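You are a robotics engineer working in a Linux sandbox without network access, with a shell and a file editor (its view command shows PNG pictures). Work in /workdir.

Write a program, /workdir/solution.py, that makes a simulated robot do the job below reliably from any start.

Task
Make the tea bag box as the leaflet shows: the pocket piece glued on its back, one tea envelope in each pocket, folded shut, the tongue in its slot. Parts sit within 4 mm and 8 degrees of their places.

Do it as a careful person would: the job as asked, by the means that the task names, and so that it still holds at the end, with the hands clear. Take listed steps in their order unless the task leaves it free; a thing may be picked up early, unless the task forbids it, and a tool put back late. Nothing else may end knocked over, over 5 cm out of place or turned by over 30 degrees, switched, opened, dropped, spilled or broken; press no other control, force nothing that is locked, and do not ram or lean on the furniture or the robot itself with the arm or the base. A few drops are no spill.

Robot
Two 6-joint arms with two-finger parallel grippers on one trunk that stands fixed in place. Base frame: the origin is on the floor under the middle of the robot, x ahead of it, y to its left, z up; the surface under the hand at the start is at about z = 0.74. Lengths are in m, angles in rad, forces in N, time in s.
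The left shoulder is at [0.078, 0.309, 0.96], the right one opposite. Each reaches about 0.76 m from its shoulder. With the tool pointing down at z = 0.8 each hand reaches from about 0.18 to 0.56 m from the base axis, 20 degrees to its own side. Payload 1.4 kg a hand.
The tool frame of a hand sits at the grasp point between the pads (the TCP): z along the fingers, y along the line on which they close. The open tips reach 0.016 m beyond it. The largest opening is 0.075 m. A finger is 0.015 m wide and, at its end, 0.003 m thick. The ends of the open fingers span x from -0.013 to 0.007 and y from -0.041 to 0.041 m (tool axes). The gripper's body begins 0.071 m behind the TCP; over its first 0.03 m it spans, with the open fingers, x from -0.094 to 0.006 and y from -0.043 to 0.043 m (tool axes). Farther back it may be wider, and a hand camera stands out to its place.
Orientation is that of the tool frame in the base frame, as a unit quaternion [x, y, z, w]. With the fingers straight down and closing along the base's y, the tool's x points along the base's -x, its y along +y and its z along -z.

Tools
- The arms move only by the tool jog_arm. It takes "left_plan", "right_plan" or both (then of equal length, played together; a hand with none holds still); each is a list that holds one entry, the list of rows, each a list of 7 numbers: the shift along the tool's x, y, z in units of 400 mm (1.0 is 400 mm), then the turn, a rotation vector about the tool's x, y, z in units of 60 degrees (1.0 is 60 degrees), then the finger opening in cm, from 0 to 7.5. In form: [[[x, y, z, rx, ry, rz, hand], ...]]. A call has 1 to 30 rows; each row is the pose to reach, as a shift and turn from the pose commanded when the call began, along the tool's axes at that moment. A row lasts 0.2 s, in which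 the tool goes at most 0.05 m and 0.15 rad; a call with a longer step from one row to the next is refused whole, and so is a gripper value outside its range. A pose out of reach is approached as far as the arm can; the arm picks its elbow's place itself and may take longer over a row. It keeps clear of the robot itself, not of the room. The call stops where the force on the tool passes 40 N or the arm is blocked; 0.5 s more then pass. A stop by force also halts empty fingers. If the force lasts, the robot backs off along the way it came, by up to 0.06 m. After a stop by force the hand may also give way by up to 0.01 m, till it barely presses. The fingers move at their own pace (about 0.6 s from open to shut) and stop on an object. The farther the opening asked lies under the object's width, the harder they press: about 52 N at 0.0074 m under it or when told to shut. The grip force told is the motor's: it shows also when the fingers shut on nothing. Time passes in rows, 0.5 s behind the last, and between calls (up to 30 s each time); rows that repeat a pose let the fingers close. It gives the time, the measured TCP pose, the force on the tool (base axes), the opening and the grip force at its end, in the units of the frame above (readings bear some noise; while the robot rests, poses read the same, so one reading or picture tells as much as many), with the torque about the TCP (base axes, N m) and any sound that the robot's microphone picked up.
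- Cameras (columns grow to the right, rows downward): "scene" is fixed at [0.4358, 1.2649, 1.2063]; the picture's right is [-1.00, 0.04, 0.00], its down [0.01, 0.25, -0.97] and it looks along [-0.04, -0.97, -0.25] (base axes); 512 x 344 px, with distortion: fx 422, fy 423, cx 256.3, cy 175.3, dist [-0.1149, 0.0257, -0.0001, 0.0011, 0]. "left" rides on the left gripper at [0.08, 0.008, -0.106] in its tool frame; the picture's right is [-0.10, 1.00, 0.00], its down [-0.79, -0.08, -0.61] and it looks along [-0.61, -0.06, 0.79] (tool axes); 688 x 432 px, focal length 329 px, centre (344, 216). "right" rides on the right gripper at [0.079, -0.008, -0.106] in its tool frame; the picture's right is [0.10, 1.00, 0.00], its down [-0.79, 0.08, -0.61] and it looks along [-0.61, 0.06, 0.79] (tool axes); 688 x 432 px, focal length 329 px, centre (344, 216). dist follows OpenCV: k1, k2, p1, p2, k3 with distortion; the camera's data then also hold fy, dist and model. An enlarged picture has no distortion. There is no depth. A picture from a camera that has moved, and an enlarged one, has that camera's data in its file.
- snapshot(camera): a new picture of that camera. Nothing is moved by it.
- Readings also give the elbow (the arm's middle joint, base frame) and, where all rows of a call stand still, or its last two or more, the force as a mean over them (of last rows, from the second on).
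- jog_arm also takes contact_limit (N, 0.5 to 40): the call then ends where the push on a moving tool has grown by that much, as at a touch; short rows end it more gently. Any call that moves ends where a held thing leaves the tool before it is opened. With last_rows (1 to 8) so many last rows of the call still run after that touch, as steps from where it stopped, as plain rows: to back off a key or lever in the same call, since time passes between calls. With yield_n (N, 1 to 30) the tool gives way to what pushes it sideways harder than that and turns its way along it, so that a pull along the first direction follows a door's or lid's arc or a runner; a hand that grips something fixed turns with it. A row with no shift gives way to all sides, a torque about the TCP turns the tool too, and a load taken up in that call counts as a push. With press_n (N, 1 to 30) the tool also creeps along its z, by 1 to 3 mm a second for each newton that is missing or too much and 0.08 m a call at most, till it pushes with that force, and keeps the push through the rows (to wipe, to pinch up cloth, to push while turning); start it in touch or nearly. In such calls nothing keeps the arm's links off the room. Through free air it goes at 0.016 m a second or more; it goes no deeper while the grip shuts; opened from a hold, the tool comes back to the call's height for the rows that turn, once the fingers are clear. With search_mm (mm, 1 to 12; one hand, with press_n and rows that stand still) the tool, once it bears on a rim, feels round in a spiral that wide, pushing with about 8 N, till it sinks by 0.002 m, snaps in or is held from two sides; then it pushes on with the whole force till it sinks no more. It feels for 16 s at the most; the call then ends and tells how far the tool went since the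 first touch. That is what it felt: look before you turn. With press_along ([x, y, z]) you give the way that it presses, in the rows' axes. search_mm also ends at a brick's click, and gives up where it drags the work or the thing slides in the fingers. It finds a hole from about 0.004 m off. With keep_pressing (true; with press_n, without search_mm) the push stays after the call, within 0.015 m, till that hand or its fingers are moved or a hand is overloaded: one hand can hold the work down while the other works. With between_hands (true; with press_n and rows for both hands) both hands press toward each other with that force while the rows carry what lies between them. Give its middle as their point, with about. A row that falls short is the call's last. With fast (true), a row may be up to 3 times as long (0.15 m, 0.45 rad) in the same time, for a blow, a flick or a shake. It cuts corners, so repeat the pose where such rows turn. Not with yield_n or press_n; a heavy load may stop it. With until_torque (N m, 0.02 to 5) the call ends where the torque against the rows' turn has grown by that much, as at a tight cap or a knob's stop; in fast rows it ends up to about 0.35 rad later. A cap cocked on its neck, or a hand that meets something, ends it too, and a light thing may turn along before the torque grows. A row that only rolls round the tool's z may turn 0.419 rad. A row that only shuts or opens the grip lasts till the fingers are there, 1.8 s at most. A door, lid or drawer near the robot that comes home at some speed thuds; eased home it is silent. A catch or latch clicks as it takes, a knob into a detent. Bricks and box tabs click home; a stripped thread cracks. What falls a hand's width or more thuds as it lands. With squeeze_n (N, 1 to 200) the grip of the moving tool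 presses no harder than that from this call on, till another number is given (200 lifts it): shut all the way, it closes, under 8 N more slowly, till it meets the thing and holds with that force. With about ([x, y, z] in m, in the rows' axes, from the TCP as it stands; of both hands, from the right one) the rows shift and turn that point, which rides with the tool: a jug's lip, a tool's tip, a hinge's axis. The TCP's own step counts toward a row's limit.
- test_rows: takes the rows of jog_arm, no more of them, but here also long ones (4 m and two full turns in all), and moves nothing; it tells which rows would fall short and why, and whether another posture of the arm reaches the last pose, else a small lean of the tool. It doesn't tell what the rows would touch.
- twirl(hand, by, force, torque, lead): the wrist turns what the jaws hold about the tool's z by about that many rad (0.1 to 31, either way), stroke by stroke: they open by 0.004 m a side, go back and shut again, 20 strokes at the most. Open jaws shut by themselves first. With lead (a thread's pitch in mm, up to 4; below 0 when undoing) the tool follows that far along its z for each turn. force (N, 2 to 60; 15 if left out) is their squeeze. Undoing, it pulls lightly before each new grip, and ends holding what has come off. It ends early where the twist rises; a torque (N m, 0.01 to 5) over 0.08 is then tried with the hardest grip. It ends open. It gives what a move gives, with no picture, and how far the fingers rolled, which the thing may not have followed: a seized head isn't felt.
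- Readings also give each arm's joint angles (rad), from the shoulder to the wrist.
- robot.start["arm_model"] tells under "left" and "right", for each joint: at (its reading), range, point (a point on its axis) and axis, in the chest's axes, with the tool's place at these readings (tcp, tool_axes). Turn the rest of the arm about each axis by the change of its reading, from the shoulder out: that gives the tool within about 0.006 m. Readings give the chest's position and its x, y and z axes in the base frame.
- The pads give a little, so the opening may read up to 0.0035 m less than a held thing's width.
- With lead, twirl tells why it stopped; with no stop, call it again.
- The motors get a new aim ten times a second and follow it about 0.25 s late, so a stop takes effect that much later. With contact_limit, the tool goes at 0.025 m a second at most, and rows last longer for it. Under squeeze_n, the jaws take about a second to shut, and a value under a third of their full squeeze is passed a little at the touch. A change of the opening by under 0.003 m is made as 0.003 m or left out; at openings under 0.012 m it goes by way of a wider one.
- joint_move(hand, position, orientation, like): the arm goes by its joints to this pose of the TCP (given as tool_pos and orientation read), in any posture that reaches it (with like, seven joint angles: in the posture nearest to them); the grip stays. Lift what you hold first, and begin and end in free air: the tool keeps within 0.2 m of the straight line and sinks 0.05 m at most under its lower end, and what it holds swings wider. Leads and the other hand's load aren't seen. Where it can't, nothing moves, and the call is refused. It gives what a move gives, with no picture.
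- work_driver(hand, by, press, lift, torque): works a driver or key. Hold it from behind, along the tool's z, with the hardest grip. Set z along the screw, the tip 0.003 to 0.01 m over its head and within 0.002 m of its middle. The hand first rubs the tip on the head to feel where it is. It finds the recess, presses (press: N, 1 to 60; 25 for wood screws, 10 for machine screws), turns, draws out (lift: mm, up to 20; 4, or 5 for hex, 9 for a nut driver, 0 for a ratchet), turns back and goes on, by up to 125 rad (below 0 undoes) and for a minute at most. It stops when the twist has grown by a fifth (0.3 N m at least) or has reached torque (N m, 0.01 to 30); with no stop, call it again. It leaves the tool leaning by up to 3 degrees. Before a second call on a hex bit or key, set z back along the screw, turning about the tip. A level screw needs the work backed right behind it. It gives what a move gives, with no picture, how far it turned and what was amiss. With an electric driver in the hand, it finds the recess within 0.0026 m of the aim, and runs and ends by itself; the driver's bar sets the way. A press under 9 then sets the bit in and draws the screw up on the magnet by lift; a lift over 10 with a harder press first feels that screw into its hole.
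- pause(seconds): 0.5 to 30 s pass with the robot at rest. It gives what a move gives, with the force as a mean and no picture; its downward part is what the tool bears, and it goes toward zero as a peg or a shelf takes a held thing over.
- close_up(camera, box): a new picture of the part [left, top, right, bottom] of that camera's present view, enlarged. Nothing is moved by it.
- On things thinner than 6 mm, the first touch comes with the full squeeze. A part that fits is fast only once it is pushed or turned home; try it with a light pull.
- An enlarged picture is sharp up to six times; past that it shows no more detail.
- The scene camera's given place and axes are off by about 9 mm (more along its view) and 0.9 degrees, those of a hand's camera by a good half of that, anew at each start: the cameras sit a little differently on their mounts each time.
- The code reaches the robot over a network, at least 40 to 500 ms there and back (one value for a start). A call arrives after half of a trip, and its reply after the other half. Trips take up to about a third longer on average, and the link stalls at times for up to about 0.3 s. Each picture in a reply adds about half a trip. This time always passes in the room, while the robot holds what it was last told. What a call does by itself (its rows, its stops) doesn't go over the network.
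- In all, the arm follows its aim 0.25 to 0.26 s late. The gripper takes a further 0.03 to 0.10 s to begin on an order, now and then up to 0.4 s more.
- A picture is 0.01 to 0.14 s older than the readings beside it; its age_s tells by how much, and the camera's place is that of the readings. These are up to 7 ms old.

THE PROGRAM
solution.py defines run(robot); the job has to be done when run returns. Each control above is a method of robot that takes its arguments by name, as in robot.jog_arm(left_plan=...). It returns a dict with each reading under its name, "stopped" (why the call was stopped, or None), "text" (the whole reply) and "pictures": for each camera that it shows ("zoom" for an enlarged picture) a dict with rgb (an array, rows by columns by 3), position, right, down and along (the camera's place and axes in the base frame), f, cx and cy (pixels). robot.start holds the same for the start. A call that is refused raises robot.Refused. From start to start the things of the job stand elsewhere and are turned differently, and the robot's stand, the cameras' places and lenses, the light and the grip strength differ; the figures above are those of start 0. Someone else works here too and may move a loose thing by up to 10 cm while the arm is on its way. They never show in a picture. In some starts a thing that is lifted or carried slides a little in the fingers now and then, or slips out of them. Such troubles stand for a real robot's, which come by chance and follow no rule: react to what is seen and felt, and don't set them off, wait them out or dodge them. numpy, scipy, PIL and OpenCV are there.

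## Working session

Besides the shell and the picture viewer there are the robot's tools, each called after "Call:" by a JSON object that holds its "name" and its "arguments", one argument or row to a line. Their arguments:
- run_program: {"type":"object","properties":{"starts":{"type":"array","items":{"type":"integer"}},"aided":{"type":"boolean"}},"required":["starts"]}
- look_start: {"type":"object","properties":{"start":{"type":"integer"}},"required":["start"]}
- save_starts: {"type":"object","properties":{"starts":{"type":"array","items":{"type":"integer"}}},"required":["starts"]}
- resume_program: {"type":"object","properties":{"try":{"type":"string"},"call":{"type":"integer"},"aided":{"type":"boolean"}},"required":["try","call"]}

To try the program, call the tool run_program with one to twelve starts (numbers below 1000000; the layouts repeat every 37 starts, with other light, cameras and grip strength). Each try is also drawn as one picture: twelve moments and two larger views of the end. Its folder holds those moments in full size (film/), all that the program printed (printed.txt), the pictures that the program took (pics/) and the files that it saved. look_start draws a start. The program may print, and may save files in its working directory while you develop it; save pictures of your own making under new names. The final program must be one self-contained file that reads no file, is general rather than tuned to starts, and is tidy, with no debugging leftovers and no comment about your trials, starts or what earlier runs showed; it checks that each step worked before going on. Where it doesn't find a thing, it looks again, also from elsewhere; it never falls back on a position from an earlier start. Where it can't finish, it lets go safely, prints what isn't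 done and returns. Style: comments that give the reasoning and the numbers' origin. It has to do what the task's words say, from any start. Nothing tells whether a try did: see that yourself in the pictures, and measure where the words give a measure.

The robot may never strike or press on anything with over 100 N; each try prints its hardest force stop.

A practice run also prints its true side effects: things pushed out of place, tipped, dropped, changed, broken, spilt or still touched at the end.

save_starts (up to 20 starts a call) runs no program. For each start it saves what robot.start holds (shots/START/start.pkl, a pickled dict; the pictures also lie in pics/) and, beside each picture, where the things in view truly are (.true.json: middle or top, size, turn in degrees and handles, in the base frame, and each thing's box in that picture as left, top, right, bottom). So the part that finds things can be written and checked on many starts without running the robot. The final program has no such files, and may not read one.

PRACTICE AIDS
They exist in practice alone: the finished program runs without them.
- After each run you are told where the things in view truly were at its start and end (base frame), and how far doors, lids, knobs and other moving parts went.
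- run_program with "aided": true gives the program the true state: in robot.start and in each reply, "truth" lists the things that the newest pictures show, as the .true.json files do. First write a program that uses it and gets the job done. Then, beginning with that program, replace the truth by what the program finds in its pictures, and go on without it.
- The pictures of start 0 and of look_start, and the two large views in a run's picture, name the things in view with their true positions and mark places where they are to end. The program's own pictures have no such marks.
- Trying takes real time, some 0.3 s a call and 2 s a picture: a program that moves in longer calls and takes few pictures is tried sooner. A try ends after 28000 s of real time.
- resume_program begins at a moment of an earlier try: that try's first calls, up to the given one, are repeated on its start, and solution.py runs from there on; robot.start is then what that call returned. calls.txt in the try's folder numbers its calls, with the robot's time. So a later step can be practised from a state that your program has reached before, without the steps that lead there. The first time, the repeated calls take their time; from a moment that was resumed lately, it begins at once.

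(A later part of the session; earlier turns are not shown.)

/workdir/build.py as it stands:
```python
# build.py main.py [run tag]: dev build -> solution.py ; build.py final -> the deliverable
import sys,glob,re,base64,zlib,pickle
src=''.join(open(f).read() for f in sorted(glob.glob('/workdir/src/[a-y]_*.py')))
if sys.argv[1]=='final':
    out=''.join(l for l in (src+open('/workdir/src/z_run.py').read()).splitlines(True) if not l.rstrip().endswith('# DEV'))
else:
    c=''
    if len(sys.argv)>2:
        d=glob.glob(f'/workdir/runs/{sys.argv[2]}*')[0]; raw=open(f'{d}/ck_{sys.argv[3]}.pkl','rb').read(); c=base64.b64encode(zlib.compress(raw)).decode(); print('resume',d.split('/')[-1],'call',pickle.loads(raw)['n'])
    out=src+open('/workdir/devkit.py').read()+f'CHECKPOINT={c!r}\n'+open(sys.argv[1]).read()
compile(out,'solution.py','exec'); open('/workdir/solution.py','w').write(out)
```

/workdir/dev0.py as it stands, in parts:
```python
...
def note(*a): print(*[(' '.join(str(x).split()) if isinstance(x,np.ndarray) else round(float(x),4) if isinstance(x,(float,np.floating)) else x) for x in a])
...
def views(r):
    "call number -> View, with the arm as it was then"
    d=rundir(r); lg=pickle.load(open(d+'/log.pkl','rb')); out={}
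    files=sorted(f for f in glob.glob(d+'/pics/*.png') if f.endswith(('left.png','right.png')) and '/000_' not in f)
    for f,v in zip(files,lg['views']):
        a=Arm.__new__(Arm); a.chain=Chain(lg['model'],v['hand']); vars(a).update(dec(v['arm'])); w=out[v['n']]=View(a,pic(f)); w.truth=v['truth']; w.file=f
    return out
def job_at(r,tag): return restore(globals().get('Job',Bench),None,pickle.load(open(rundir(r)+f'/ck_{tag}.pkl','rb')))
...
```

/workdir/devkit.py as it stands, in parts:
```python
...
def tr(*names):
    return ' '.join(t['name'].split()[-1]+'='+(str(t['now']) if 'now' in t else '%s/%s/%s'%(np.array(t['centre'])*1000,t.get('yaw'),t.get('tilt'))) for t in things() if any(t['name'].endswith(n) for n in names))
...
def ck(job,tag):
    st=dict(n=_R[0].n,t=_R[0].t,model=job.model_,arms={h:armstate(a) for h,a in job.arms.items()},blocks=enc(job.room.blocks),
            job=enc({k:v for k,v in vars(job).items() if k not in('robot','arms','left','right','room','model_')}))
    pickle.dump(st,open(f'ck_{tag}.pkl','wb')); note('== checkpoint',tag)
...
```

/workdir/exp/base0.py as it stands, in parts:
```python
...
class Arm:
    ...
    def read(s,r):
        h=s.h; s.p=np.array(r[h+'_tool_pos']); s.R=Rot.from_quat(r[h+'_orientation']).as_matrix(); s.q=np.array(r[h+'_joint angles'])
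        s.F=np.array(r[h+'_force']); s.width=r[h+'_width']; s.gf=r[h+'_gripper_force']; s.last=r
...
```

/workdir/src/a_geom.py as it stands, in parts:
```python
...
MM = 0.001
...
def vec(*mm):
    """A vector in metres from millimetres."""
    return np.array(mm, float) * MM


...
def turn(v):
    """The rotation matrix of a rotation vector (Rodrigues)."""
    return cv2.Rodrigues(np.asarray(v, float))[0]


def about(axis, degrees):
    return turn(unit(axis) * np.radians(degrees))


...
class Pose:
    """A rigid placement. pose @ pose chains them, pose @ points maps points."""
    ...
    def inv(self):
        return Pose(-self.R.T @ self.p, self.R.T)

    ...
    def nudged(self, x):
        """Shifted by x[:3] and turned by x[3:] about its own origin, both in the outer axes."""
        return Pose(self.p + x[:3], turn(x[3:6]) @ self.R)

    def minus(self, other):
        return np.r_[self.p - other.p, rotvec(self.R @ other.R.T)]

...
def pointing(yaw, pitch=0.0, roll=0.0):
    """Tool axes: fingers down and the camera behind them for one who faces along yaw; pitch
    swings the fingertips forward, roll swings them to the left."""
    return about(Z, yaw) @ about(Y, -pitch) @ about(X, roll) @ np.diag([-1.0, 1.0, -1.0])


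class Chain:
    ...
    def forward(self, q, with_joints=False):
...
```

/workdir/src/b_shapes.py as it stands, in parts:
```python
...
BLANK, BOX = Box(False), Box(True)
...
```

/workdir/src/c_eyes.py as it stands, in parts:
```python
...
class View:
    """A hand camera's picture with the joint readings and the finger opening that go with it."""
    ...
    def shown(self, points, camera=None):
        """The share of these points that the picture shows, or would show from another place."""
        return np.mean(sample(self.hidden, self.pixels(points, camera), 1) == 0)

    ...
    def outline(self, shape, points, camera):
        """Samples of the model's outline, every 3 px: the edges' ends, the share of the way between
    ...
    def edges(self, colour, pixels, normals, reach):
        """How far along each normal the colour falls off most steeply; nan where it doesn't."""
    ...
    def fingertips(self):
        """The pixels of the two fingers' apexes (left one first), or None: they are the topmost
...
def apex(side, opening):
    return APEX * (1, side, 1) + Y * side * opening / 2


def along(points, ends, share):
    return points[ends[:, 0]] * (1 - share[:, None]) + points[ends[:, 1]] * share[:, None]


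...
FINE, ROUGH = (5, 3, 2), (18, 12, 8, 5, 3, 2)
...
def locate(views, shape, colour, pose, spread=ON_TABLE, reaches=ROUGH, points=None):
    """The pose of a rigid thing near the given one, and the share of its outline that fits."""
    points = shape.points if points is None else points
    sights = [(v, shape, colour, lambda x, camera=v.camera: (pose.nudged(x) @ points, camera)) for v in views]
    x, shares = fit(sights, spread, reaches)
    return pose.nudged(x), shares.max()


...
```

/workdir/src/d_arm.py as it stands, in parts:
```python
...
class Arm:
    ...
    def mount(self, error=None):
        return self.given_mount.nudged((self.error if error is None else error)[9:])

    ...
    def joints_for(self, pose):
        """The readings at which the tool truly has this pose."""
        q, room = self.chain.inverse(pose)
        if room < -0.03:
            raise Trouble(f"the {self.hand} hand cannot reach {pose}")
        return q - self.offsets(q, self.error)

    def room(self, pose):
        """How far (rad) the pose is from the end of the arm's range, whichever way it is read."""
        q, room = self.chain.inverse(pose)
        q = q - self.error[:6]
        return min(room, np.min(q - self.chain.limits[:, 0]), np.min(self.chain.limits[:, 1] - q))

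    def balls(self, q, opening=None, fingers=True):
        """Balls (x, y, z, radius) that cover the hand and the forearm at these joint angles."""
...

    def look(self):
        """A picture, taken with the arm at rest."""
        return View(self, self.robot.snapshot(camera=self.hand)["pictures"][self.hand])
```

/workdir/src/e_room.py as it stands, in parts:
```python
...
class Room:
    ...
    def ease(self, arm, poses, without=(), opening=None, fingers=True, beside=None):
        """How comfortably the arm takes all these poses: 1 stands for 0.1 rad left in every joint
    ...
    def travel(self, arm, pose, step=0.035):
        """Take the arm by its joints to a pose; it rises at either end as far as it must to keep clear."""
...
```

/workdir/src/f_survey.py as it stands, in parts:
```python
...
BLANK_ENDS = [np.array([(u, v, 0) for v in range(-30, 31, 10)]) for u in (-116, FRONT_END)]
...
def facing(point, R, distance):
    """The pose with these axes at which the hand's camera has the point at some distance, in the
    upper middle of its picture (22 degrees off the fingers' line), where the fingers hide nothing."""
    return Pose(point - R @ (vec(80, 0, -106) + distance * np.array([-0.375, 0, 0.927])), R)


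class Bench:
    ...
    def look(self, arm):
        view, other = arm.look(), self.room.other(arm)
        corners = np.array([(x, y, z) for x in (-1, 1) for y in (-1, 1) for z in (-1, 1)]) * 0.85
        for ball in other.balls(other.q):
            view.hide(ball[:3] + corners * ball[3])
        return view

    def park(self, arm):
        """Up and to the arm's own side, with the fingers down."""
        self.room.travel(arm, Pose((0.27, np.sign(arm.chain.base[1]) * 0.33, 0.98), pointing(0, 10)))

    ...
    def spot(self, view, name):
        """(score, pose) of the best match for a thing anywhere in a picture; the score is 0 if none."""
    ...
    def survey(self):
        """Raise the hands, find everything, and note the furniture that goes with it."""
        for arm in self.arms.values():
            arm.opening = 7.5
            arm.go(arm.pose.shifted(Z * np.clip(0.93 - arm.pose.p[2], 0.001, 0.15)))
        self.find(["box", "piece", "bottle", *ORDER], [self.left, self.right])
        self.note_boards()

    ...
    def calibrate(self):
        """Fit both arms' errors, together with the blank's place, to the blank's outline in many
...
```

Call:
{"name": "run_program", "arguments": {
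  "starts": [0,9],
  "aided": true
}}

```text
start 0: the program ran to its end; ended at 81 s after 50 calls; force stops 0; side effects: none; picture: runs/020_start0/film.png
truly, at the start (base frame, m): tea bag box middle [0.435, 0.03, 0.741], turned 63.0 degrees; pleated pocket piece middle [0.379, 0.334, 0.792], turned -93.0 degrees; tea envelope middle [0.486, -0.25, 0.782], turned -110.0 degrees; tea envelope middle [0.318, -0.187, 0.782], turned -110.0 degrees; tea envelope middle [0.402, -0.218, 0.782], turned -110.0 degrees; sachet board middle [0.402, -0.218, 0.753], turned -110.0 degrees; tea bag box bottom middle [0.493, 0.001, 0.741], turned to 0.0 degrees (shut 90.0, open 0.0); tea bag box top middle [0.376, 0.06, 0.741], turned to 0.0 degrees (shut 90.0, open 0.0); craft glue middle [0.521, 0.326, 0.814], turned -93.0 degrees; glue board middle [0.436, 0.331, 0.765], turned -93.0 degrees; tea bag box front middle [0.549, -0.028, 0.741], turned to 0.0 degrees (shut 90.0, open 0.0); tea bag box flap middle [0.345, 0.075, 0.741], turned to 0.0 degrees (shut 90.0, open 0.0); tea bag box tongue middle [0.327, 0.084, 0.741], turned to 0.0 degrees (shut 90.0, open 0.0); tea towel middle [0.576, 0.567, 0.761], its own corners [[0.457, 0.638, 0.747], [0.457, 0.482, 0.759], [0.693, 0.496, 0.747], [0.693, 0.637, 0.747]], 32% lying open; linen tray middle [0.575, 0.565, 0.76], turned -90.0 degrees; leaflet middle [0.764, -0.067, 0.873], turned -110.0 degrees
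truly, at the end (base frame, m): tea bag box middle [0.435, 0.03, 0.741], turned 63.0 degrees; pleated pocket piece middle [0.379, 0.334, 0.792], turned -93.0 degrees; tea envelope middle [0.486, -0.25, 0.782], turned -110.0 degrees; tea envelope middle [0.318, -0.187, 0.782], turned -110.0 degrees; tea envelope middle [0.402, -0.218, 0.782], turned -110.0 degrees; tea bag box flap middle [0.345, 0.075, 0.741], turned to 0.0 degrees (shut 90.0, open 0.0); tea bag box tongue middle [0.327, 0.084, 0.741], turned to 0.0 degrees (shut 90.0, open 0.0); tea bag box top middle [0.376, 0.06, 0.741], turned to 0.0 degrees (shut 90.0, open 0.0); tea bag box bottom middle [0.493, 0.001, 0.741], turned to 0.0 degrees (shut 90.0, open 0.0); sachet board middle [0.402, -0.218, 0.753], turned -110.0 degrees; tea bag box front middle [0.549, -0.028, 0.741], turned to 0.0 degrees (shut 90.0, open 0.0); craft glue middle [0.521, 0.326, 0.814], turned -93.0 degrees; glue board middle [0.436, 0.331, 0.765], turned -93.0 degrees
truly, parts that move: tea bag box bottom turns from 90 (shut) to 0 (open) degrees: 0 at the start, 0 to 0 on the way, 0 at the end; tea bag box top turns from 90 (shut) to 0 (open) degrees: 0 at the start, 0 to 0 on the way, 0 at the end; tea bag box front turns from 90 (shut) to 0 (open) degrees: 0 at the start, 0 to 0 on the way, 0 at the end; tea bag box flap turns from 90 (shut) to 0 (open) degrees: 0 at the start, 0 to 0 on the way, 0 at the end; tea bag box tongue turns from 90 (shut) to 0 (open) degrees: 0 at the start, 0 to 0 on the way, 0 at the end

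start 9: the program ran to its end; ended at 88 s after 58 calls; force stops 0; side effects: none; picture: runs/020_start9/film.png
truly, at the start (base frame, m): tea bag box middle [0.388, -0.107, 0.741], turned -68.0 degrees; pleated pocket piece middle [0.327, 0.202, 0.792], turned -71.0 degrees; tea envelope middle [0.475, -0.322, 0.782], turned -82.0 degrees; tea envelope middle [0.296, -0.346, 0.782], turned -82.0 degrees; tea envelope middle [0.386, -0.334, 0.782], turned -82.0 degrees; glue board middle [0.381, 0.22, 0.765], turned -71.0 degrees; sachet board middle [0.386, -0.334, 0.753], turned -82.0 degrees; craft glue middle [0.462, 0.247, 0.814], turned -71.0 degrees; tea bag box front middle [0.268, -0.155, 0.741], turned to 0.0 degrees (shut 90.0, open 0.0); tea bag box bottom middle [0.327, -0.131, 0.741], turned to 0.0 degrees (shut 90.0, open 0.0); tea bag box top middle [0.449, -0.082, 0.741], turned to 0.0 degrees (shut 90.0, open 0.0); tea bag box flap middle [0.481, -0.069, 0.741], turned to 0.0 degrees (shut 90.0, open 0.0); linen tray middle [0.575, 0.465, 0.76], turned -90.0 degrees; tea towel middle [0.576, 0.467, 0.761], its own corners [[0.457, 0.538, 0.747], [0.457, 0.382, 0.759], [0.693, 0.396, 0.747], [0.693, 0.537, 0.747]], 32% lying open; tea bag box tongue middle [0.499, -0.062, 0.741], turned to 0.0 degrees (shut 90.0, open 0.0)
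truly, at the end (base frame, m): tea bag box middle [0.388, -0.107, 0.741], turned -68.0 degrees; pleated pocket piece middle [0.327, 0.202, 0.792], turned -71.0 degrees; tea envelope middle [0.475, -0.322, 0.782], turned -82.0 degrees; tea envelope middle [0.296, -0.346, 0.782], turned -82.0 degrees; tea envelope middle [0.386, -0.334, 0.782], turned -82.0 degrees; tea bag box top middle [0.449, -0.082, 0.741], turned to 0.0 degrees (shut 90.0, open 0.0); tea bag box bottom middle [0.327, -0.131, 0.741], turned to 0.0 degrees (shut 90.0, open 0.0); tea bag box flap middle [0.481, -0.069, 0.741], turned to 0.0 degrees (shut 90.0, open 0.0); tea bag box tongue middle [0.499, -0.062, 0.741], turned to 0.0 degrees (shut 90.0, open 0.0); tea bag box front middle [0.268, -0.155, 0.741], turned to 0.0 degrees (shut 90.0, open 0.0); sachet board middle [0.386, -0.334, 0.753], turned -82.0 degrees; glue board middle [0.381, 0.22, 0.765], turned -71.0 degrees; craft glue middle [0.462, 0.247, 0.814], turned -71.0 degrees; leaflet middle [0.672, -0.036, 0.873], turned -94.0 degrees
truly, parts that move: tea bag box front turns from 90 (shut) to 0 (open) degrees: 0 at the start, 0 to 0 on the way, 0 at the end; tea bag box bottom turns from 90 (shut) to 0 (open) degrees: 0 at the start, 0 to 0 on the way, 0 at the end; tea bag box top turns from 90 (shut) to 0 (open) degrees: 0 at the start, 0 to 0 on the way, 0 at the end; tea bag box flap turns from 90 (shut) to 0 (open) degrees: 0 at the start, 0 to 0 on the way, 0 at the end; tea bag box tongue turns from 90 (shut) to 0 (open) degrees: 0 at the start, 0 to 0 on the way, 0 at the end
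```

```bash
cd /workdir && grep -hv spot runs/020_start0/out.txt runs/020_start9/out.txt
```

```text
#12 t13 box=[435.  30. 741.]/63.0/0 piece=[379. 334. 792.]/-93.0/90 envelope=[ 486. -250.  782.]/-110.0/90 envelope=[ 318. -187.  782.]/-110.0/90 envelope=[ 402. -218.  782.]/-110.0/90 glue=[521. 326. 814.]/-93.0/0
#16 t19   view right 58 1.0 1.0 ([439.1  32.6 738.8] mm, [ -1.4  -1.4 -24.7] deg) 1
#18 t22   view right 92 1.0 0.9748 ([439.7  34.  744.8] mm, [ -1.2  -1.3 -24.6] deg) 2
#20 t24   view right 92 1.0 1.0 ([430.9  31.1 734.6] mm, [ -1.1  -1.5 -24.4] deg) 3
#22 t28   view right 92 1.0 0.9895 ([442.7  34.8 745.9] mm, [ -1.3  -1.5 -25. ] deg) 4
#24 t30   view right 92 1.0 1.0 ([435.7  31.7 734.4] mm, [ -1.4  -1.6 -24.8] deg) 5
#26 t33   view right 92 1.0 1.0 ([441.3  34.  744.3] mm, [ -1.3  -1.8 -25.3] deg) 6
#28 t35   view right 92 1.0 0.9685 ([440.5  34.5 743.3] mm, [ -1.3  -1.8 -25.3] deg) 7
#30 t37   view right 92 1.0 0.9958 ([434.  29. 733.] mm, [ -1.6  -1.6 -24.8] deg) 8
#34 t45   view left 97 1.0 0.9956 ([441.2  24.5 741.3] mm, [  0.4   0.4 -24.5] deg) 1
#36 t52   view left 135 1.0 0.9884 ([436.6  32.1 742.5] mm, [ -2.9  -0.7 -24.2] deg) 2
#38 t55   view left 135 1.0 0.9875 ([432.3  25.9 740.3] mm, [ -0.8   0.2 -24.4] deg) 3
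#40 t62   view left 135 1.0 0.9572 ([438.2  22.8 744.2] mm, [ -0.9  -0.1 -24.3] deg) 4
#42 t64   view left 135 1.0 0.9932 ([441.3  18.5 743. ] mm, [ -1.3  -0.8 -24.2] deg) 5
#44 t66   view left 135 1.0 0.9965 ([440.7  25.6 740.4] mm, [ -0.2  -0.5 -24. ] deg) 6
#46 t72   view left 135 1.0 0.9964 ([436.2  34.2 739.9] mm, [ -1.   -0.1 -23.7] deg) 7
#48 t74   view left 135 1.0 0.0 None 7
#50 t80   view left 135 1.0 1.0 ([441.9  23.1 744.5] mm, [ -1.7  -0.9 -24.1] deg) 8
#50 t80 calibrated ([440.2  36.4 741.5] mm, [  0.    0.  -26.6] deg) [0.99 0.97 1. 0.92 0.95 1. 0.96 0.99 0.86 0.98 0.98 0.4 0.97 0.99 0.44 0.87] 0.102
#50 t80    left [-0.86 1.27 -1.13 0.98 0.41 -3.33] [-0.06 0.05 0.1 ] [ 4.96 -3.28 -1.4 ] [ 0.16 -0.53 0.2 ]
#50 t80    right [-0.91 1.06 -0.04 -0.53 -1.89 1.34] [-0.05 -0.06 0.04] [-1.52 -0.3 -3.13] [ 0.33 -0.3 0.13]
#50 t80 box=[435.  30. 741.]/63.0/0
#50 t80 == checkpoint cal
#50 t80 end cpu 12.0666
#22 t30 box=[ 388. -107.  741.]/-68.0/0 piece=[327. 202. 792.]/-71.0/90 envelope=[ 475. -322.  782.]/-82.0/90 envelope=[ 296. -346.  782.]/-82.0/90 envelope=[ 386. -334.  782.]/-82.0/90 glue=[462. 247. 814.]/-71.0/0
#26 t36   view right 101 1.0 1.0 ([ 392.7 -101.5  749.4] mm, [   1.4   -0.1 -157.7] deg) 1
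#28 t42   view right 174 1.0 1.0 ([ 385.  -101.2  749.9] mm, [   0.7    1.4 -158.1] deg) 2
#30 t44   view right 174 1.0 0.9931 ([ 387.3 -104.2  747.8] mm, [   1.3   -0.1 -157.9] deg) 3
#32 t51   view right 174 1.0 1.0 ([ 392.9 -107.4  749.7] mm, [   1.8   -0.4 -158.4] deg) 4
#34 t53   view right 174 1.0 0.994 ([ 388.1 -101.3  751.4] mm, [   1.4    1.1 -158.2] deg) 5
#36 t56   view right 174 1.0 0.9964 ([ 392.2 -104.4  745.4] mm, [   1.3   -0.1 -157.9] deg) 6
#38 t58   view right 174 1.0 0.9938 ([390.  -99.6 748.4] mm, [   1.4    0.9 -157.9] deg) 7
#40 t65   view right 174 1.0 1.0 ([383.7 -97.1 747.9] mm, [   0.3    2.3 -158.4] deg) 8
#44 t72   view left 49 1.0 0.9964 ([361.5 -89.3 731.4] mm, [  -6.3    4.5 -164. ] deg) 1
#46 t74   view left 71 1.0 1.0 ([364.3 -98.7 749.9] mm, [  -7.1   -0.1 -162.4] deg) 2
#48 t77   view left 71 1.0 0.9876 ([370.1 -77.5 728.6] mm, [  -7.7    9.9 -162.5] deg) 3
#50 t79   view left 71 1.0 0.9957 ([370.8 -85.7 717. ] mm, [  -4.6    9.3 -163.4] deg) 4
#52 t80   view left 71 1.0 0.996 ([363.9 -94.5 724.9] mm, [  -5.5    5.5 -164.1] deg) 5
#54 t83   view left 71 1.0 1.0 ([368.5 -83.1 721.1] mm, [  -6.     9.7 -163.4] deg) 6
#56 t86   view left 71 1.0 0.9963 ([ 364.9 -100.8  743.8] mm, [  -7.2    0.6 -162.9] deg) 7
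#58 t87   view left 71 1.0 0.9871 ([363.2 -99.9 742.8] mm, [  -6.2    0.7 -162.9] deg) 8
#58 t87 calibrated ([ 391.8 -118.9  741.5] mm, [  -0.    -0.  -160.5] deg) [0.84 1. 0.94 0.86 0.99 0.96 1. 0.99 0.96 0.86 0.98 1. 0.8 1. 0.77 0.99] 0.3013
#58 t87    left [ 2.32 -1.39 1.94 -5.76 3.52 5.16] [ 0.01 -0.12 0.09] [-4.88 3.95 6.05] [-0.23 -0.11 0.56]
#58 t87    right [-2.54 0.2 0.26 0.63 -0.11 -0.52] [ 0.01 -0.07 0.12] [-2.44 2.13 5.13] [-0.17 0.04 0.47]
#58 t87 box=[ 388. -107.  741.]/-68.0/0
#58 t87 == checkpoint cal
#58 t87 end cpu 13.6626
```

```bash
cd /workdir && cat > m2.py <<'E'
def main(job):
    job.survey(); 
    job.calibrate(); note(tr('box'))
    rng=np.random.default_rng(1)
    for arm in (job.left,job.right):
        other=job.room.other(arm); job.park(other); view=job.look(arm); blank=job.where['box']
        corners = blank @ (np.array([(u, v, 0) for u in (-124, 173) for v in (-40, 40)]) * MM)
        P=[]
        for _ in range(6000):
            p=facing(blank@vec(rng.uniform(-50,100),rng.uniform(-40,40),0),pointing(rng.uniform(-150,150),rng.uniform(-45,50),rng.uniform(-50,50)),rng.uniform(.18,.34))
            if (p@arm.mount()).p[0]>.18 and arm.room(p)>.12 and view.shown(corners,p@arm.mount())>.9 and job.room.ease(arm,[p],beside=other.balls(other.q))>1.2: P.append(p)
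        J=np.array([arm.joints_for(p) for p in P]); ch=[0]
        for _ in range(25): ch.append(int(np.linalg.norm((J[:,None]-J[ch])*(2,1.5,1.5,1,1,.5),axis=2).min(1).argmax()))
        note(arm.hand,len(P))
        for k in ch+ch[:4][::-1]:
            try: job.room.travel(arm,P[k])
            except Trouble as e: note(e); continue
            job.look(arm); note('track',arm.goal.minus(arm.pose)[:3]/MM,np.degrees(arm.command-arm.q))
    ck(job,'cal')
E
python3 build.py m2.py
```

```text
(no output)
```

Call:
{"name": "run_program", "arguments": {
  "starts": [0,9]
}}

```text
start 0: the program ran to its end; ended at 334 s after 175 calls; force stops 0; side effects: none; picture: runs/021_start0/film.png
truly, at the start (base frame, m): tea bag box middle [0.435, 0.03, 0.741], turned 63.0 degrees; pleated pocket piece middle [0.379, 0.334, 0.792], turned -93.0 degrees; tea envelope middle [0.486, -0.25, 0.782], turned -110.0 degrees; tea envelope middle [0.318, -0.187, 0.782], turned -110.0 degrees; tea envelope middle [0.402, -0.218, 0.782], turned -110.0 degrees; sachet board middle [0.402, -0.218, 0.753], turned -110.0 degrees; tea bag box bottom middle [0.493, 0.001, 0.741], turned to 0.0 degrees (shut 90.0, open 0.0); tea bag box top middle [0.376, 0.06, 0.741], turned to 0.0 degrees (shut 90.0, open 0.0); craft glue middle [0.521, 0.326, 0.814], turned -93.0 degrees; glue board middle [0.436, 0.331, 0.765], turned -93.0 degrees; tea bag box front middle [0.549, -0.028, 0.741], turned to 0.0 degrees (shut 90.0, open 0.0); tea bag box flap middle [0.345, 0.075, 0.741], turned to 0.0 degrees (shut 90.0, open 0.0); tea bag box tongue middle [0.327, 0.084, 0.741], turned to 0.0 degrees (shut 90.0, open 0.0); tea towel middle [0.576, 0.567, 0.761], its own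 corners [[0.457, 0.638, 0.747], [0.457, 0.482, 0.759], [0.693, 0.496, 0.747], [0.693, 0.637, 0.747]], 32% lying open; linen tray middle [0.575, 0.565, 0.76], turned -90.0 degrees; leaflet middle [0.764, -0.067, 0.873], turned -110.0 degrees
truly, at the end (base frame, m): tea bag box middle [0.435, 0.03, 0.741], turned 63.0 degrees; pleated pocket piece middle [0.379, 0.334, 0.792], turned -93.0 degrees; tea envelope middle [0.486, -0.25, 0.782], turned -110.0 degrees; tea envelope middle [0.318, -0.187, 0.782], turned -110.0 degrees; tea envelope middle [0.402, -0.218, 0.782], turned -110.0 degrees; tea bag box bottom middle [0.493, 0.001, 0.741], turned to 0.0 degrees (shut 90.0, open 0.0); tea bag box top middle [0.376, 0.06, 0.741], turned to 0.0 degrees (shut 90.0, open 0.0); tea bag box front middle [0.549, -0.028, 0.741], turned to 0.0 degrees (shut 90.0, open 0.0); sachet board middle [0.402, -0.218, 0.753], turned -110.0 degrees; tea bag box flap middle [0.345, 0.075, 0.741], turned to 0.0 degrees (shut 90.0, open 0.0); tea bag box tongue middle [0.327, 0.084, 0.741], turned to 0.0 degrees (shut 90.0, open 0.0); glue board middle [0.436, 0.331, 0.765], turned -93.0 degrees; craft glue middle [0.521, 0.326, 0.814], turned -93.0 degrees; leaflet middle [0.764, -0.067, 0.873], turned -110.0 degrees; tea towel middle [0.576, 0.567, 0.761], its own corners [[0.457, 0.638, 0.747], [0.457, 0.482, 0.759], [0.693, 0.496, 0.747], [0.693, 0.637, 0.747]], 32% lying open
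truly, parts that move: tea bag box bottom turns from 90 (shut) to 0 (open) degrees: 0 at the start, 0 to 0 on the way, 0 at the end; tea bag box top turns from 90 (shut) to 0 (open) degrees: 0 at the start, 0 to 0 on the way, 0 at the end; tea bag box front turns from 90 (shut) to 0 (open) degrees: 0 at the start, 0 to 0 on the way, 0 at the end; tea bag box flap turns from 90 (shut) to 0 (open) degrees: 0 at the start, 0 to 0 on the way, 0 at the end; tea bag box tongue turns from 90 (shut) to 0 (open) degrees: 0 at the start, 0 to 0 on the way, 0 at the end

start 9: the program ran to its end; ended at 312 s after 182 calls; force stops 0; side effects: none; picture: runs/021_start9/film.png
truly, at the start (base frame, m): tea bag box middle [0.388, -0.107, 0.741], turned -68.0 degrees; pleated pocket piece middle [0.327, 0.202, 0.792], turned -71.0 degrees; tea envelope middle [0.475, -0.322, 0.782], turned -82.0 degrees; tea envelope middle [0.296, -0.346, 0.782], turned -82.0 degrees; tea envelope middle [0.386, -0.334, 0.782], turned -82.0 degrees; glue board middle [0.381, 0.22, 0.765], turned -71.0 degrees; sachet board middle [0.386, -0.334, 0.753], turned -82.0 degrees; craft glue middle [0.462, 0.247, 0.814], turned -71.0 degrees; tea bag box front middle [0.268, -0.155, 0.741], turned to 0.0 degrees (shut 90.0, open 0.0); tea bag box bottom middle [0.327, -0.131, 0.741], turned to 0.0 degrees (shut 90.0, open 0.0); tea bag box top middle [0.449, -0.082, 0.741], turned to 0.0 degrees (shut 90.0, open 0.0); tea bag box flap middle [0.481, -0.069, 0.741], turned to 0.0 degrees (shut 90.0, open 0.0); linen tray middle [0.575, 0.465, 0.76], turned -90.0 degrees; tea towel middle [0.576, 0.467, 0.761], its own corners [[0.457, 0.538, 0.747], [0.457, 0.382,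 0.759], [0.693, 0.396, 0.747], [0.693, 0.537, 0.747]], 32% lying open; tea bag box tongue middle [0.499, -0.062, 0.741], turned to 0.0 degrees (shut 90.0, open 0.0)
truly, at the end (base frame, m): tea bag box middle [0.388, -0.107, 0.741], turned -68.0 degrees; pleated pocket piece middle [0.327, 0.202, 0.792], turned -71.0 degrees; tea envelope middle [0.503, -0.315, 0.782], turned -81.0 degrees; tea envelope middle [0.327, -0.343, 0.782], turned -81.0 degrees; tea envelope middle [0.414, -0.329, 0.782], turned -81.0 degrees; tea bag box bottom middle [0.327, -0.131, 0.741], turned to 0.0 degrees (shut 90.0, open 0.0); tea bag box front middle [0.268, -0.155, 0.741], turned to 0.0 degrees (shut 90.0, open 0.0); tea bag box top middle [0.449, -0.082, 0.741], turned to 0.0 degrees (shut 90.0, open 0.0); sachet board middle [0.415, -0.329, 0.753], turned -81.0 degrees; tea bag box flap middle [0.481, -0.069, 0.741], turned to 0.0 degrees (shut 90.0, open 0.0); tea bag box tongue middle [0.499, -0.062, 0.741], turned to 0.0 degrees (shut 90.0, open 0.0); craft glue middle [0.462, 0.247, 0.814], turned -71.0 degrees; glue board middle [0.381, 0.22, 0.765], turned -71.0 degrees; leaflet middle [0.672, -0.036, 0.873], turned -94.0 degrees; tea towel middle [0.576, 0.467, 0.761], its own corners [[0.457, 0.538, 0.747], [0.457, 0.382, 0.759], [0.693, 0.396, 0.747], [0.693, 0.537, 0.747]], 32% lying open; linen tray middle [0.575, 0.465, 0.76], turned -90.0 degrees
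truly, parts that move: tea bag box front turns from 90 (shut) to 0 (open) degrees: 0 at the start, 0 to 0 on the way, 0 at the end; tea bag box bottom turns from 90 (shut) to 0 (open) degrees: 0 at the start, 0 to 0 on the way, 0 at the end; tea bag box top turns from 90 (shut) to 0 (open) degrees: 0 at the start, 0 to 0 on the way, 0 at the end; tea bag box flap turns from 90 (shut) to 0 (open) degrees: 0 at the start, 0 to 0 on the way, 0 at the end; tea bag box tongue turns from 90 (shut) to 0 (open) degrees: 0 at the start, 0 to 0 on the way, 0 at the end
```

```bash
cd /workdir && for s in 0 9; do grep -v 'spot\|view' runs/021_start$s/out.txt | awk 'NR<14 || !/track/ || NR%6==0'; done
```

```text
#50 t81 calibrated ([439.6  35.5 741.5] mm, [  0.    0.  -26.1] deg) [0.89 0.98 0.99 0.94 0.88 1. 0.97 0.87 0.99 0.98 0.99 0.87 1. 0.98 0.89 1. ] 0.1555
#50 t81    left [-1.16 1.08 -1.17 1. -0.15 -3.04] [-0.01 -0.02 0.16] [ 5.07 -3.23 -2.23] [ 0.15 -0.38 0.22]
#50 t81    right [-0.83 0.87 0.18 -0.55 -1.9 0.95] [-0.05 0.01 -0.06] [-1.15 0.06 -2.86] [ 0.45 -0.47 0.21]
#50 t81 
#52 t86 left 390
#54 t93 track [ 0.14 -0.62 -0.82] [-0.01 0.24 -0.19 0.11 -0.25 0.27]
#56 t99 track [ 1.08 -0.46 2.14] [ 0.07 -0.5 -0.1 0.3 0.17 -0.18]
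#58 t103 track [0.22 0.33 0.88] [ 0.01 0.3 -0.44 0.82 0.36 0.09]
#60 t107 track [ 0.64 -0.05 0.54] [-0.22 0.19 -0.28 0.37 -0.47 -0.64]
#62 t114 track [-0.07 -1.34 -0.14] [ 0.19 0.1 -0.1 0.06 -0.01 0.53]
#65 t122 track [ 1.5 0.79 -0.49] [-0.02 -0.14 0.63 -0.64 0.55 -0.46]
#67 t129 track [ 1.57 -0.17 1.31] [-0.17 -0.13 0.06 -0.3 -0.02 0.15]
#69 t135 track [-0.35 -0.43 -1.09] [-0.03 0.33 -0.26 0.3 -0.27 -0.34]
#79 t160 track [ 0.24 -0.71 1.14] [-0.01 -0.07 0.1 -0.02 -0.38 0.44]
#91 t186 track [-0.37 0.1 -2.63] [ 0.09 0.2 0.32 -0.53 0.31 0.06]
#103 t214 track [ 1.57 1.81 -1.15] [-0.27 -0.01 0.43 -0.66 0.15 0.05]
#115 t239 right 159
#127 t264 track [-0.59 0.58 -0.11] [ 0.12 0.19 -0.3 0.39 -0.02 -0.33]
#139 t282 track [0.53 0.37 0.91] [ 0.29 -0.13 0.12 -0.35 0.73 0.54]
#151 t297 track [-0.66 0.67 -0.39] [ 0.06 0.42 -0.55 0.68 -0.27 -0.36]
#163 t316 track [-0.32 1.79 -0.22] [ 0.19 0.12 0.4 -1.07 -0.28 0.09]
#175 t334 track [ 1.54 -0.1 1.85] [-0.19 -0.16 -0.1 -0.06 -0.24 -0.16]
#175 t334 == checkpoint cal
#175 t334 end cpu 20.2216
#58 t88 calibrated ([ 393.4 -119.   741.5] mm, [  -0.    -0.  -160.9] deg) [0.99 1. 0.92 0.98 0.99 0.94 0.97 0.99 0.94 0.85 0.99 1. 0.79 0.99 0.78 0.96] 0.273
#58 t88    left [ 2.27 -1.04 1.77 -5.72 3.61 4.91] [-0.01 -0.13 0.1 ] [-4.69 3.99 6.24] [-0.25 -0.25 0.6 ]
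#58 t88    right [-2.78 0.2 0.14 0.59 -0.17 -0.23] [ 0.01 -0.05 0.11] [-2.74 1.81 5.54] [-0.24 0.06 0.39]
#58 t88 
#60 t92 left 131
#62 t95 track [0.85 0.43 0.14] [-0.18 0.17 -0.18 0.21 -0.31 -0.63]
#64 t97 track [ 1.53 -0.25 0.43] [-0.17 0.09 -0. -0.36 0.01 0.07]
#66 t99 track [-0.68 1.84 0.17] [ 0.06 -0.3 0.56 -0. 0.3 0.47]
#68 t105 track [1.15 0.03 2.21] [-0.09 -0.1 -0.12 0.18 -0.32 0.25]
#70 t111 track [ 0.38 -0.4 2. ] [ 0.12 -0.53 0.32 -0.29 0.19 -0.41]
#72 t114 track [ 0.05 1.98 -1.79] [-0.06 -0.08 0.61 -0.15 0.15 -0.79]
#74 t115 track [ 1.64 -2.33 7.43] [ 0.17 -0.45 -0.89 0.55 0.5 0.45]
#76 t118 track [ 1.76 -0.6 -0.78] [-0.14 0.8 -1.08 0.6 -0.47 -0.6 ]
#86 t130 track [-1.28 -0.58 -0.46] [ 0.08 0.15 0.01 0.08 -0.37 -0.49]
#98 t143 track [ 1.17 -3.55 1.07] [ 0.27 0.63 -1. 0.42 -0.13 0.13]
#110 t155 track [-0.62 0.93 1.45] [-0.19 -0.53 0.37 -0.04 -0.3 0.24]
#122 t177 right 258
#134 t208 track [-0.38 -0.05 -1.58] [ 0.24 0.38 -0.14 0.18 0.34 0.49]
#146 t236 track [ 0.36 -0.26 -0.28] [ 0.17 0.34 -0.35 0.35 0.48 -0.06]
#158 t263 track [ 1.18 -0.53 0.79] [-0.09 -0.21 0.25 -0.48 0.21 0.2 ]
#170 t285 track [-1.25 0.5 -0.06] [ 0.99 -0.25 -0.05 0.33 0.96 1.14]
#182 t312 track [0.77 1.43 1.5 ] [-0.07 -0.2 0.08 -0.23 -0.59 -0.28]
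#182 t312 == checkpoint cal
#182 t312 end cpu 21.1798
```

```bash
cd /workdir && cat > t14.py <<'E'
exec(open('dev0.py').read())
TR={0:Pose((.435,.030,.7415),about(Z,63-90)),9:Pose((.388,-.107,.7415),about(Z,-68-90))}
D={}
for s in (0,9):
    V=views(f'021_start{s}'); job=job_at(f'021_start{s}','cal'); D[s]=[]
    for n,v in V.items():
        v.arm.error=job.arms[v.arm.hand].error
        if n>(13 if s==0 else 23):
            pose,sh=locate([v],BLANK,'card',job.where['box'],(.02,.02,.02,.05,.05,.1),(30,)+ROUGH+(2,))
            ends=min(v.shown(pose@(e*MM)) for e in BLANK_ENDS)
            if sh>.85 and ends>.4:
                e,sh_,px,nr=v.outline(BLANK,pose@BLANK.points,v.camera); off=v.edges('card',px,nr,2); ok=np.isfinite(off)&(np.abs(off)<1.2)
                D[s].append(dict(n=n,hand=v.arm.hand,q=v.q,cmd=v.arm.command,P=along(BLANK.points,e,sh_)[ok],px=(px+nr*off[:,None])[ok],nr=nr[ok],f=v.f,c=v.centre,tips=v.fingertips(),op=v.opening,own=np.std(off[ok])))
        if s==9 and n>24:
            sc,p=job.spot(v,'purple')
            if sc>.6: print(n,v.arm.hand,round(sc,2),np.round(p.p[:2]/MM),end='; ')
    print(s,len(D[s]),np.mean([d['own'] for d in D[s]]))
pickle.dump(D,open('/tmp/caldata.pkl','wb'))
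E
python3 t14.py
```

```text
0 79 0.24711703978866442
46 left 0.82 [ 376. -341.]; 50 left 0.72 [ 386. -351.]; 52 left 0.66 [ 380. -353.]; 56 left 0.9 [ 375. -321.]; 58 left 1.0 [ 377. -319.]; 60 left 0.97 [ 379. -337.]; 66 left 0.68 [ 387. -352.]; 70 left 0.92 [ 378. -355.]; 74 left 0.78 [ 385. -355.]; 76 left 0.63 [ 352. -419.]; 84 left 0.87 [ 377. -328.]; 86 left 0.97 [ 377. -363.]; 88 left 0.88 [ 382. -378.]; 90 left 0.96 [ 378. -365.]; 92 left 0.77 [ 386. -357.]; 94 left 0.72 [ 352. -443.]; 96 left 0.68 [ 407. -407.]; 100 left 0.68 [ 388. -357.]; 102 left 0.92 [ 376. -325.]; 106 left 0.63 [ 374. -319.]; 108 left 0.92 [ 378. -328.]; 110 left 0.65 [ 400. -387.]; 120 left 0.69 [ 366. -386.]; 122 right 0.78 [ 387. -350.]; 140 right 0.77 [ 534. -307.]; 150 right 0.85 [ 408. -336.]; 168 right 0.65 [ 420. -334.]; 9 77 0.2381970353483523
```

```bash
cd /workdir && cat > t15.py <<'E'
exec(open('dev0.py').read())
TR={0:Pose((.435,.030,.7415),about(Z,63-90)),9:Pose((.388,-.107,.7415),about(Z,-68-90))}
D=pickle.load(open('/tmp/caldata.pkl','rb'))
def fk(ch,q,extra):
    # extra: dict joint index-> Pose inserted before that joint (base axes at the 'at' posture)
    link=Pose()
    for j,(pt,ax,an) in enumerate(zip(ch.points,ch.axes,q-ch.at)):
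        if j in extra:
            e=extra[j]; R=turn(e[3:]); link=link@Pose(pt-R@pt+e[:3],R)
        R=turn(ax*an); link=link@Pose(pt-R@pt,R)
    return link@ch.tool
def grav(ch,q):
    t,p,a=ch.forward(q,True)
    ms=[(1.0,(p[1]+p[2])/2,2),(1.0,(p[2]+p[3])/2,3),(.4,p[3],3),(.4,p[4],4),(.4,p[5],5),(.6,t@vec(-35,0,-95),6),(.1,t@vec(80,0,-106),6)]
    return np.array([sum(m*np.cross(c-p[j],-Z*9.81)@a[j] for m,c,k in ms if k>j) for j in range(6)])
def test(s,hand,opts,quiet=False):
    job=job_at(f'021_start{s}','cal'); arm=job.arms[hand]; ch=arm.chain; dd=[d for d in D[s] if d['hand']==hand]
    for d in dd: d['g']=grav(ch,d['q'])
    G=np.array([d['g'] for d in dd])
    spec={'off':[.05]*6,'mount':[.005]*3+[.008]*3,'blank':[.0004,.0004,.003]}
    if 'sag' in opts: spec['sag']=[.02]*6
    if 'play' in opts: spec['play']=[.02]*6
    if 'fric' in opts: spec['fric']=[.01]*6
    if 'base' in opts: spec['base']=[.005]*3+[.02]*2
    if 'links' in opts: spec['links']=([.002]*3+[.01]*3)*5
    if 'f' in opts: spec['f']=[.01,2,2,.02]
    if 'sin' in opts: spec['sin']=[.02]*12
    if 'gain' in opts: spec['gain']=[.02]*6
    sp=np.concatenate(list(spec.values()))
    def un(x):
        o={};i=0
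        for k,v in spec.items(): o[k]=x[i:i+len(v)]; i+=len(v)
        return o
    def res(sx,parts=False):
        o=un(sx*sp); r=[]; B=TR[s].nudged(np.r_[o['blank'][:2],0,0,0,o['blank'][2]]); M=arm.given_mount.nudged(o['mount']); ex={}
        if 'base' in o: ex[0]=np.r_[o['base'],0]
        if 'links' in o: ex.update({j+1:o['links'][6*j:6*j+6] for j in range(5)})
        for d in dd:
            q=d['q']+o['off']
            if 'sag' in o: q=q+o['sag']*d['g']
            if 'play' in o: q=q+o['play']*np.tanh(d['g']/.03)
            if 'fric' in o: q=q+o['fric']*np.tanh((d['cmd']-d['q'])/.002)
            if 'sin' in o: q=q+o['sin'][:6]*np.sin(d['q'])+o['sin'][6:]*np.cos(d['q'])
            if 'gain' in o: q=q+o['gain']*(d['q']-[0,.5,1.5,0,1.57,0])
            c=(fk(ch,q,ex)@M).inv()@(B@d['P'][::4]); xy=c[:,:2]/c[:,2:]; f,cc=d['f'],d['c']
            if 'f' in o: f=f*(1+o['f'][0]); cc=cc+o['f'][1:3]; xy=xy*(1+o['f'][3]*(xy**2).sum(1,keepdims=True))
            r.append(((cc+f*xy-d['px'][::4])*d['nr'][::4]).sum(1))
        if parts: return r
        t=[]
        for d in dd:
            if d['tips'] is not None:
                c=M.inv()@np.array([apex(-1,d['op']),apex(1,d['op'])]); m=(d['c']+d['f']*c[:,:2]/c[:,2:]-d['tips']).ravel(); t.append(m/(1+(m/.5)**2)**.25)
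        return np.concatenate(r+t+[sx*2])
    x=least_squares(res,np.zeros(len(sp)),max_nfev=10).x; r=res(x,True); o=un(x*sp)
    print(s,hand,opts,'rms %.2f'%np.sqrt(np.mean(np.concatenate(r)**2)),'max view %.2f'%max(np.sqrt(np.mean(a**2)) for a in r))
    if not quiet:
        for k,v in o.items():
            if k!='links': note('     ',k,np.degrees(v) if k in('off','sag','play','fric','sin','gain') else v*1000 if k!='f' else v*[100,1,1,100])
    return G
if __name__=='__main__':
  for s in (0,9):
    for hand in('left','right'):
        for o in ([],['sag'],['sag','play'],['sag','base'],['sag','f'],['sag','fric'],['sag','gain'],['sag','links']): test(s,hand,o,True)
E
time python3 t15.py
```

```text
0 left [] rms 1.14 max view 2.00
0 left ['sag'] rms 1.04 max view 2.10
0 left ['sag', 'play'] rms 1.02 max view 2.08
0 left ['sag', 'base'] rms 0.94 max view 1.94
0 left ['sag', 'f'] rms 1.02 max view 2.07
0 left ['sag', 'fric'] rms 0.95 max view 2.06
0 left ['sag', 'gain'] rms 1.01 max view 2.09
0 left ['sag', 'links'] rms 0.89 max view 1.63
0 right [] rms 0.98 max view 3.32
0 right ['sag'] rms 0.93 max view 3.36
0 right ['sag', 'play'] rms 0.87 max view 3.29
0 right ['sag', 'base'] rms 0.86 max view 3.38
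0 right ['sag', 'f'] rms 0.92 max view 3.36
0 right ['sag', 'fric'] rms 0.89 max view 3.35
0 right ['sag', 'gain'] rms 0.89 max view 3.44
0 right ['sag', 'links'] rms 0.80 max view 3.21
9 left [] rms 0.94 max view 2.20
9 left ['sag'] rms 0.96 max view 2.41
9 left ['sag', 'play'] rms 0.87 max view 2.56
9 left ['sag', 'base'] rms 0.71 max view 2.29
9 left ['sag', 'f'] rms 0.93 max view 2.31
9 left ['sag', 'fric'] rms 0.88 max view 1.98
9 left ['sag', 'gain'] rms 0.88 max view 2.37
9 left ['sag', 'links'] rms 0.73 max view 2.40
9 right [] rms 1.64 max view 8.62
9 right ['sag'] rms 1.58 max view 8.73
9 right ['sag', 'play'] rms 1.55 max view 8.58
9 right ['sag', 'base'] rms 1.46 max view 8.83
9 right ['sag', 'f'] rms 1.56 max view 8.66
9 right ['sag', 'fric'] rms 1.56 max view 8.63
9 right ['sag', 'gain'] rms 1.53 max view 8.54
9 right ['sag', 'links'] rms 1.46 max view 8.21
real	0m49.621s
user	1m18.289s
sys	0m0.120s
```

```bash
cd /workdir && cat > t16.py <<'E'
exec(open('t15.py').read().split("if __name__")[0].replace("    if not quiet:","    global RR; RR=(dd,r)\n    if not quiet:"))
for s,hand in((0,'left'),(9,'right')):
    V=views(f'021_start{s}')
    test(s,hand,['sag','base'])
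    for d,r in zip(*RR):
        v=V[d['n']]; print(d['n'],'rms %.2f'%np.sqrt(np.mean(r**2)),np.round(np.degrees(v.q-v.arm.q),2),json.load(open(v.file[:-4]+'.json')).get('age_s'),np.round(np.degrees(d['cmd']-d['q']),1)) if np.sqrt(np.mean(r**2))>1.15 or np.sqrt(np.mean(r**2))<.5 else 0
E
python3 t16.py
```

```text
0 left ['sag', 'base'] rms 0.94 max view 1.94
      off [ 0.1 0.15 -0.59 0.89 -0.21 -2.87]
      mount [ 5.48 -2.96 -3.8 5.18 -6.23 1.8 ]
      blank [-0.02 0. 0.17]
      sag [0. 0.03 0.03 0.43 0.41 0.99]
      base [ 2.55 -0.6 -2.31 6.92 -10.8 ]
36 rms 0.43 [-0.03  0.19 -0.09 -0.18 -0.12 -0.08] 0.113 [ 0.2 -0.4  0.4 -0.3  0.4  0.6]
40 rms 1.34 [-0.29  0.12 -0.05 -0.06 -0.05 -0.24] 0.136 [ 0.5 -0.5  0.5 -0.6  0.6 -0.2]
52 rms 0.42 [-0.36 -0.09  0.07 -0.19 -0.04 -0.2 ] 0.115 [ 0.4 -0.1  0.1  0.1  0.5  0.1]
54 rms 1.17 [ 0.06  0.25 -0.42  0.08 -0.1   0.08] 0.109 [-0.1 -0.   0.2  0.  -0.1  0.2]
58 rms 0.36 [-0.28 -0.32  0.29 -0.4   0.07 -0.46] 0.126 [ 0.3  0.6 -0.7  1.2  0.3  0.6]
62 rms 1.94 [ 0.17  0.03 -0.3   0.28 -0.01  0.18] 0.118 [ 0.   0.1  0.2 -0.2 -0.   0.3]
65 rms 0.45 [-0.28  0.02  0.19 -0.13  0.11 -0.26] 0.132 [ 0.3 -0.2  0.4 -0.5  0.4 -0.2]
67 rms 0.43 [ 0.01  0.25 -0.12 -0.17 -0.05  0.  ] 0.114 [-0.2 -0.4  0.2 -0.1  0.   0.1]
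75 rms 1.41 [-0.26 -0.01  0.04 -0.08 -0.07 -0.11] 0.125 [ 0.1  0.3 -0.5  0.7  0.3 -0.1]
77 rms 0.43 [-0.48 -0.1   0.12 -0.27 -0.04 -0.49] 0.137 [ 0.7  0.2 -0.4  0.5  0.7  0.4]
91 rms 0.47 [ 0.12 -0.06  0.05  0.05  0.05  0.16] 0.125 [-0.   0.3  0.3 -0.6  0.3 -0.1]
93 rms 1.24 [ 0.17  0.15 -0.25 -0.02 -0.08  0.27] 0.112 [-0.1  0.2 -0.3  0.6  0.5  0.2]
105 rms 1.93 [-0.28 -0.2   0.26 -0.37 -0.08 -0.31] 0.132 [ 0.3 -0.  -0.3  0.4 -0.4  0.1]
107 rms 0.47 [-0.17  0.27 -0.24 -0.06 -0.04 -0.05] 0.117 [ 0.2 -0.3  0.2  0.3 -0.5 -0.1]
109 rms 0.47 [-0.27 -0.3   0.37 -0.54  0.13 -0.47] 0.127 [ 0.3  0.5 -0.1  0.1  0.5  0.4]
113 rms 1.35 [ 0.08  0.31 -0.57  0.26 -0.05  0.11] 0.117 [-0.1 -0.1  0.7 -0.5 -0.3  0.1]
9 right ['sag', 'base'] rms 1.46 max view 8.83
      off [ 0.02 0.85 -0.09 0.69 -0.36 -0.03]
      mount [-0.57 2. 2.84 -5.62 -2.42 2.38]
      blank [-0.04 0.01 -0.65]
      sag [ 0. 0.04 0.04 0.36 0.67 -0.13]
      base [ 6.24 -1.81 -2. 1.4 -19.57]
138 rms 0.49 [ 0.06  0.71 -1.15  0.54 -0.21  0.11] 0.038 [ 0.2 -0.7  1.4 -1.2  0.6  0.1]
140 rms 1.49 [ 0.05  0.43 -0.17 -0.31 -0.09  0.1 ] 0.056 [ 1.1 -1.5  0.5  0.2  0.3  1.5]
144 rms 1.16 [-0.18  0.4  -0.52  0.24 -0.26 -0.08] 0.042 [ 0.6 -0.3  0.7 -0.7  0.8  0.1]
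152 rms 0.47 [-0.15  0.18 -0.46  0.13 -0.   -0.16] 0.041 [ 0.1 -0.1  0.3 -0.1  0.5  0.1]
156 rms 0.41 [ 0.22 -0.3   0.3  -0.08  0.05  0.26] 0.047 [-0.3  0.2 -0.2 -0.1 -0.4  0.1]
160 rms 0.20 [-0.05  0.35 -0.37 -0.12 -0.19 -0.09] 0.024 [-0.3 -0.3  0.5  0.1 -0.3 -0.6]
162 rms 0.41 [ 0.11  0.24 -0.28  0.04 -0.13  0.12] 0.035 [-0.4 -0.3  0.5 -0.2 -0.4 -0.7]
168 rms 8.83 [ 0.23  0.3  -0.34 -0.07 -0.11  0.29] 0.054 [-0.1 -0.5  1.1 -0.9 -0.4 -0.4]
174 rms 0.35 [-0.21  0.39 -0.37 -0.1  -0.19 -0.09] 0.051 [ 0.1 -0.1  0.3 -0.4  0.5  0.2]
176 rms 0.32 [-0.22  0.07 -0.34  0.01 -0.2  -0.4 ] 0.032 [ 0.1  0.6 -0.3 -0.2  0.5  0.3]
180 rms 0.34 [-0.05  0.23 -0.86  0.46 -0.07 -0.08] 0.025 [ 0.2 -0.2  0.5 -0.3  0.6 -0.4]
182 rms 0.46 [ 0.12  0.36 -0.55  0.14 -0.06  0.22] 0.026 [-0.2 -0.6  0.6 -0.4 -0.5 -0.5]
```

```bash
cd /workdir && python3 - <<'E'
p='/workdir/src/d_arm.py'; s=open(p).read()
s=s.replace('''    def look(self):
        """A picture, taken with the arm at rest."""
        return View(self, self.robot.snapshot(camera=self.hand)["pictures"][self.hand])''','''    def rest(self):
        """The arm creeps on for a second or so after a move: wait until it stands."""
        for _ in range(6):
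            before = self.q
            self.note(self.robot.pause(seconds=0.5))
            if np.abs(self.q - before).max() < 0.002:
                break

    def look(self):
        """A picture; it is older than its readings, so the arm has to be at rest."""
        self.rest()
        return View(self, self.robot.snapshot(camera=self.hand)["pictures"][self.hand])''')
open(p,'w').write(s)
E
sed -i 's/job.calibrate(); note(tr(.box.))/job.calibrate(); job.find(["piece","bottle",*ORDER],[job.left,job.right]); job.note_boards()/' m2.py; python3 build.py m2.py
```

```text
(no output)
```

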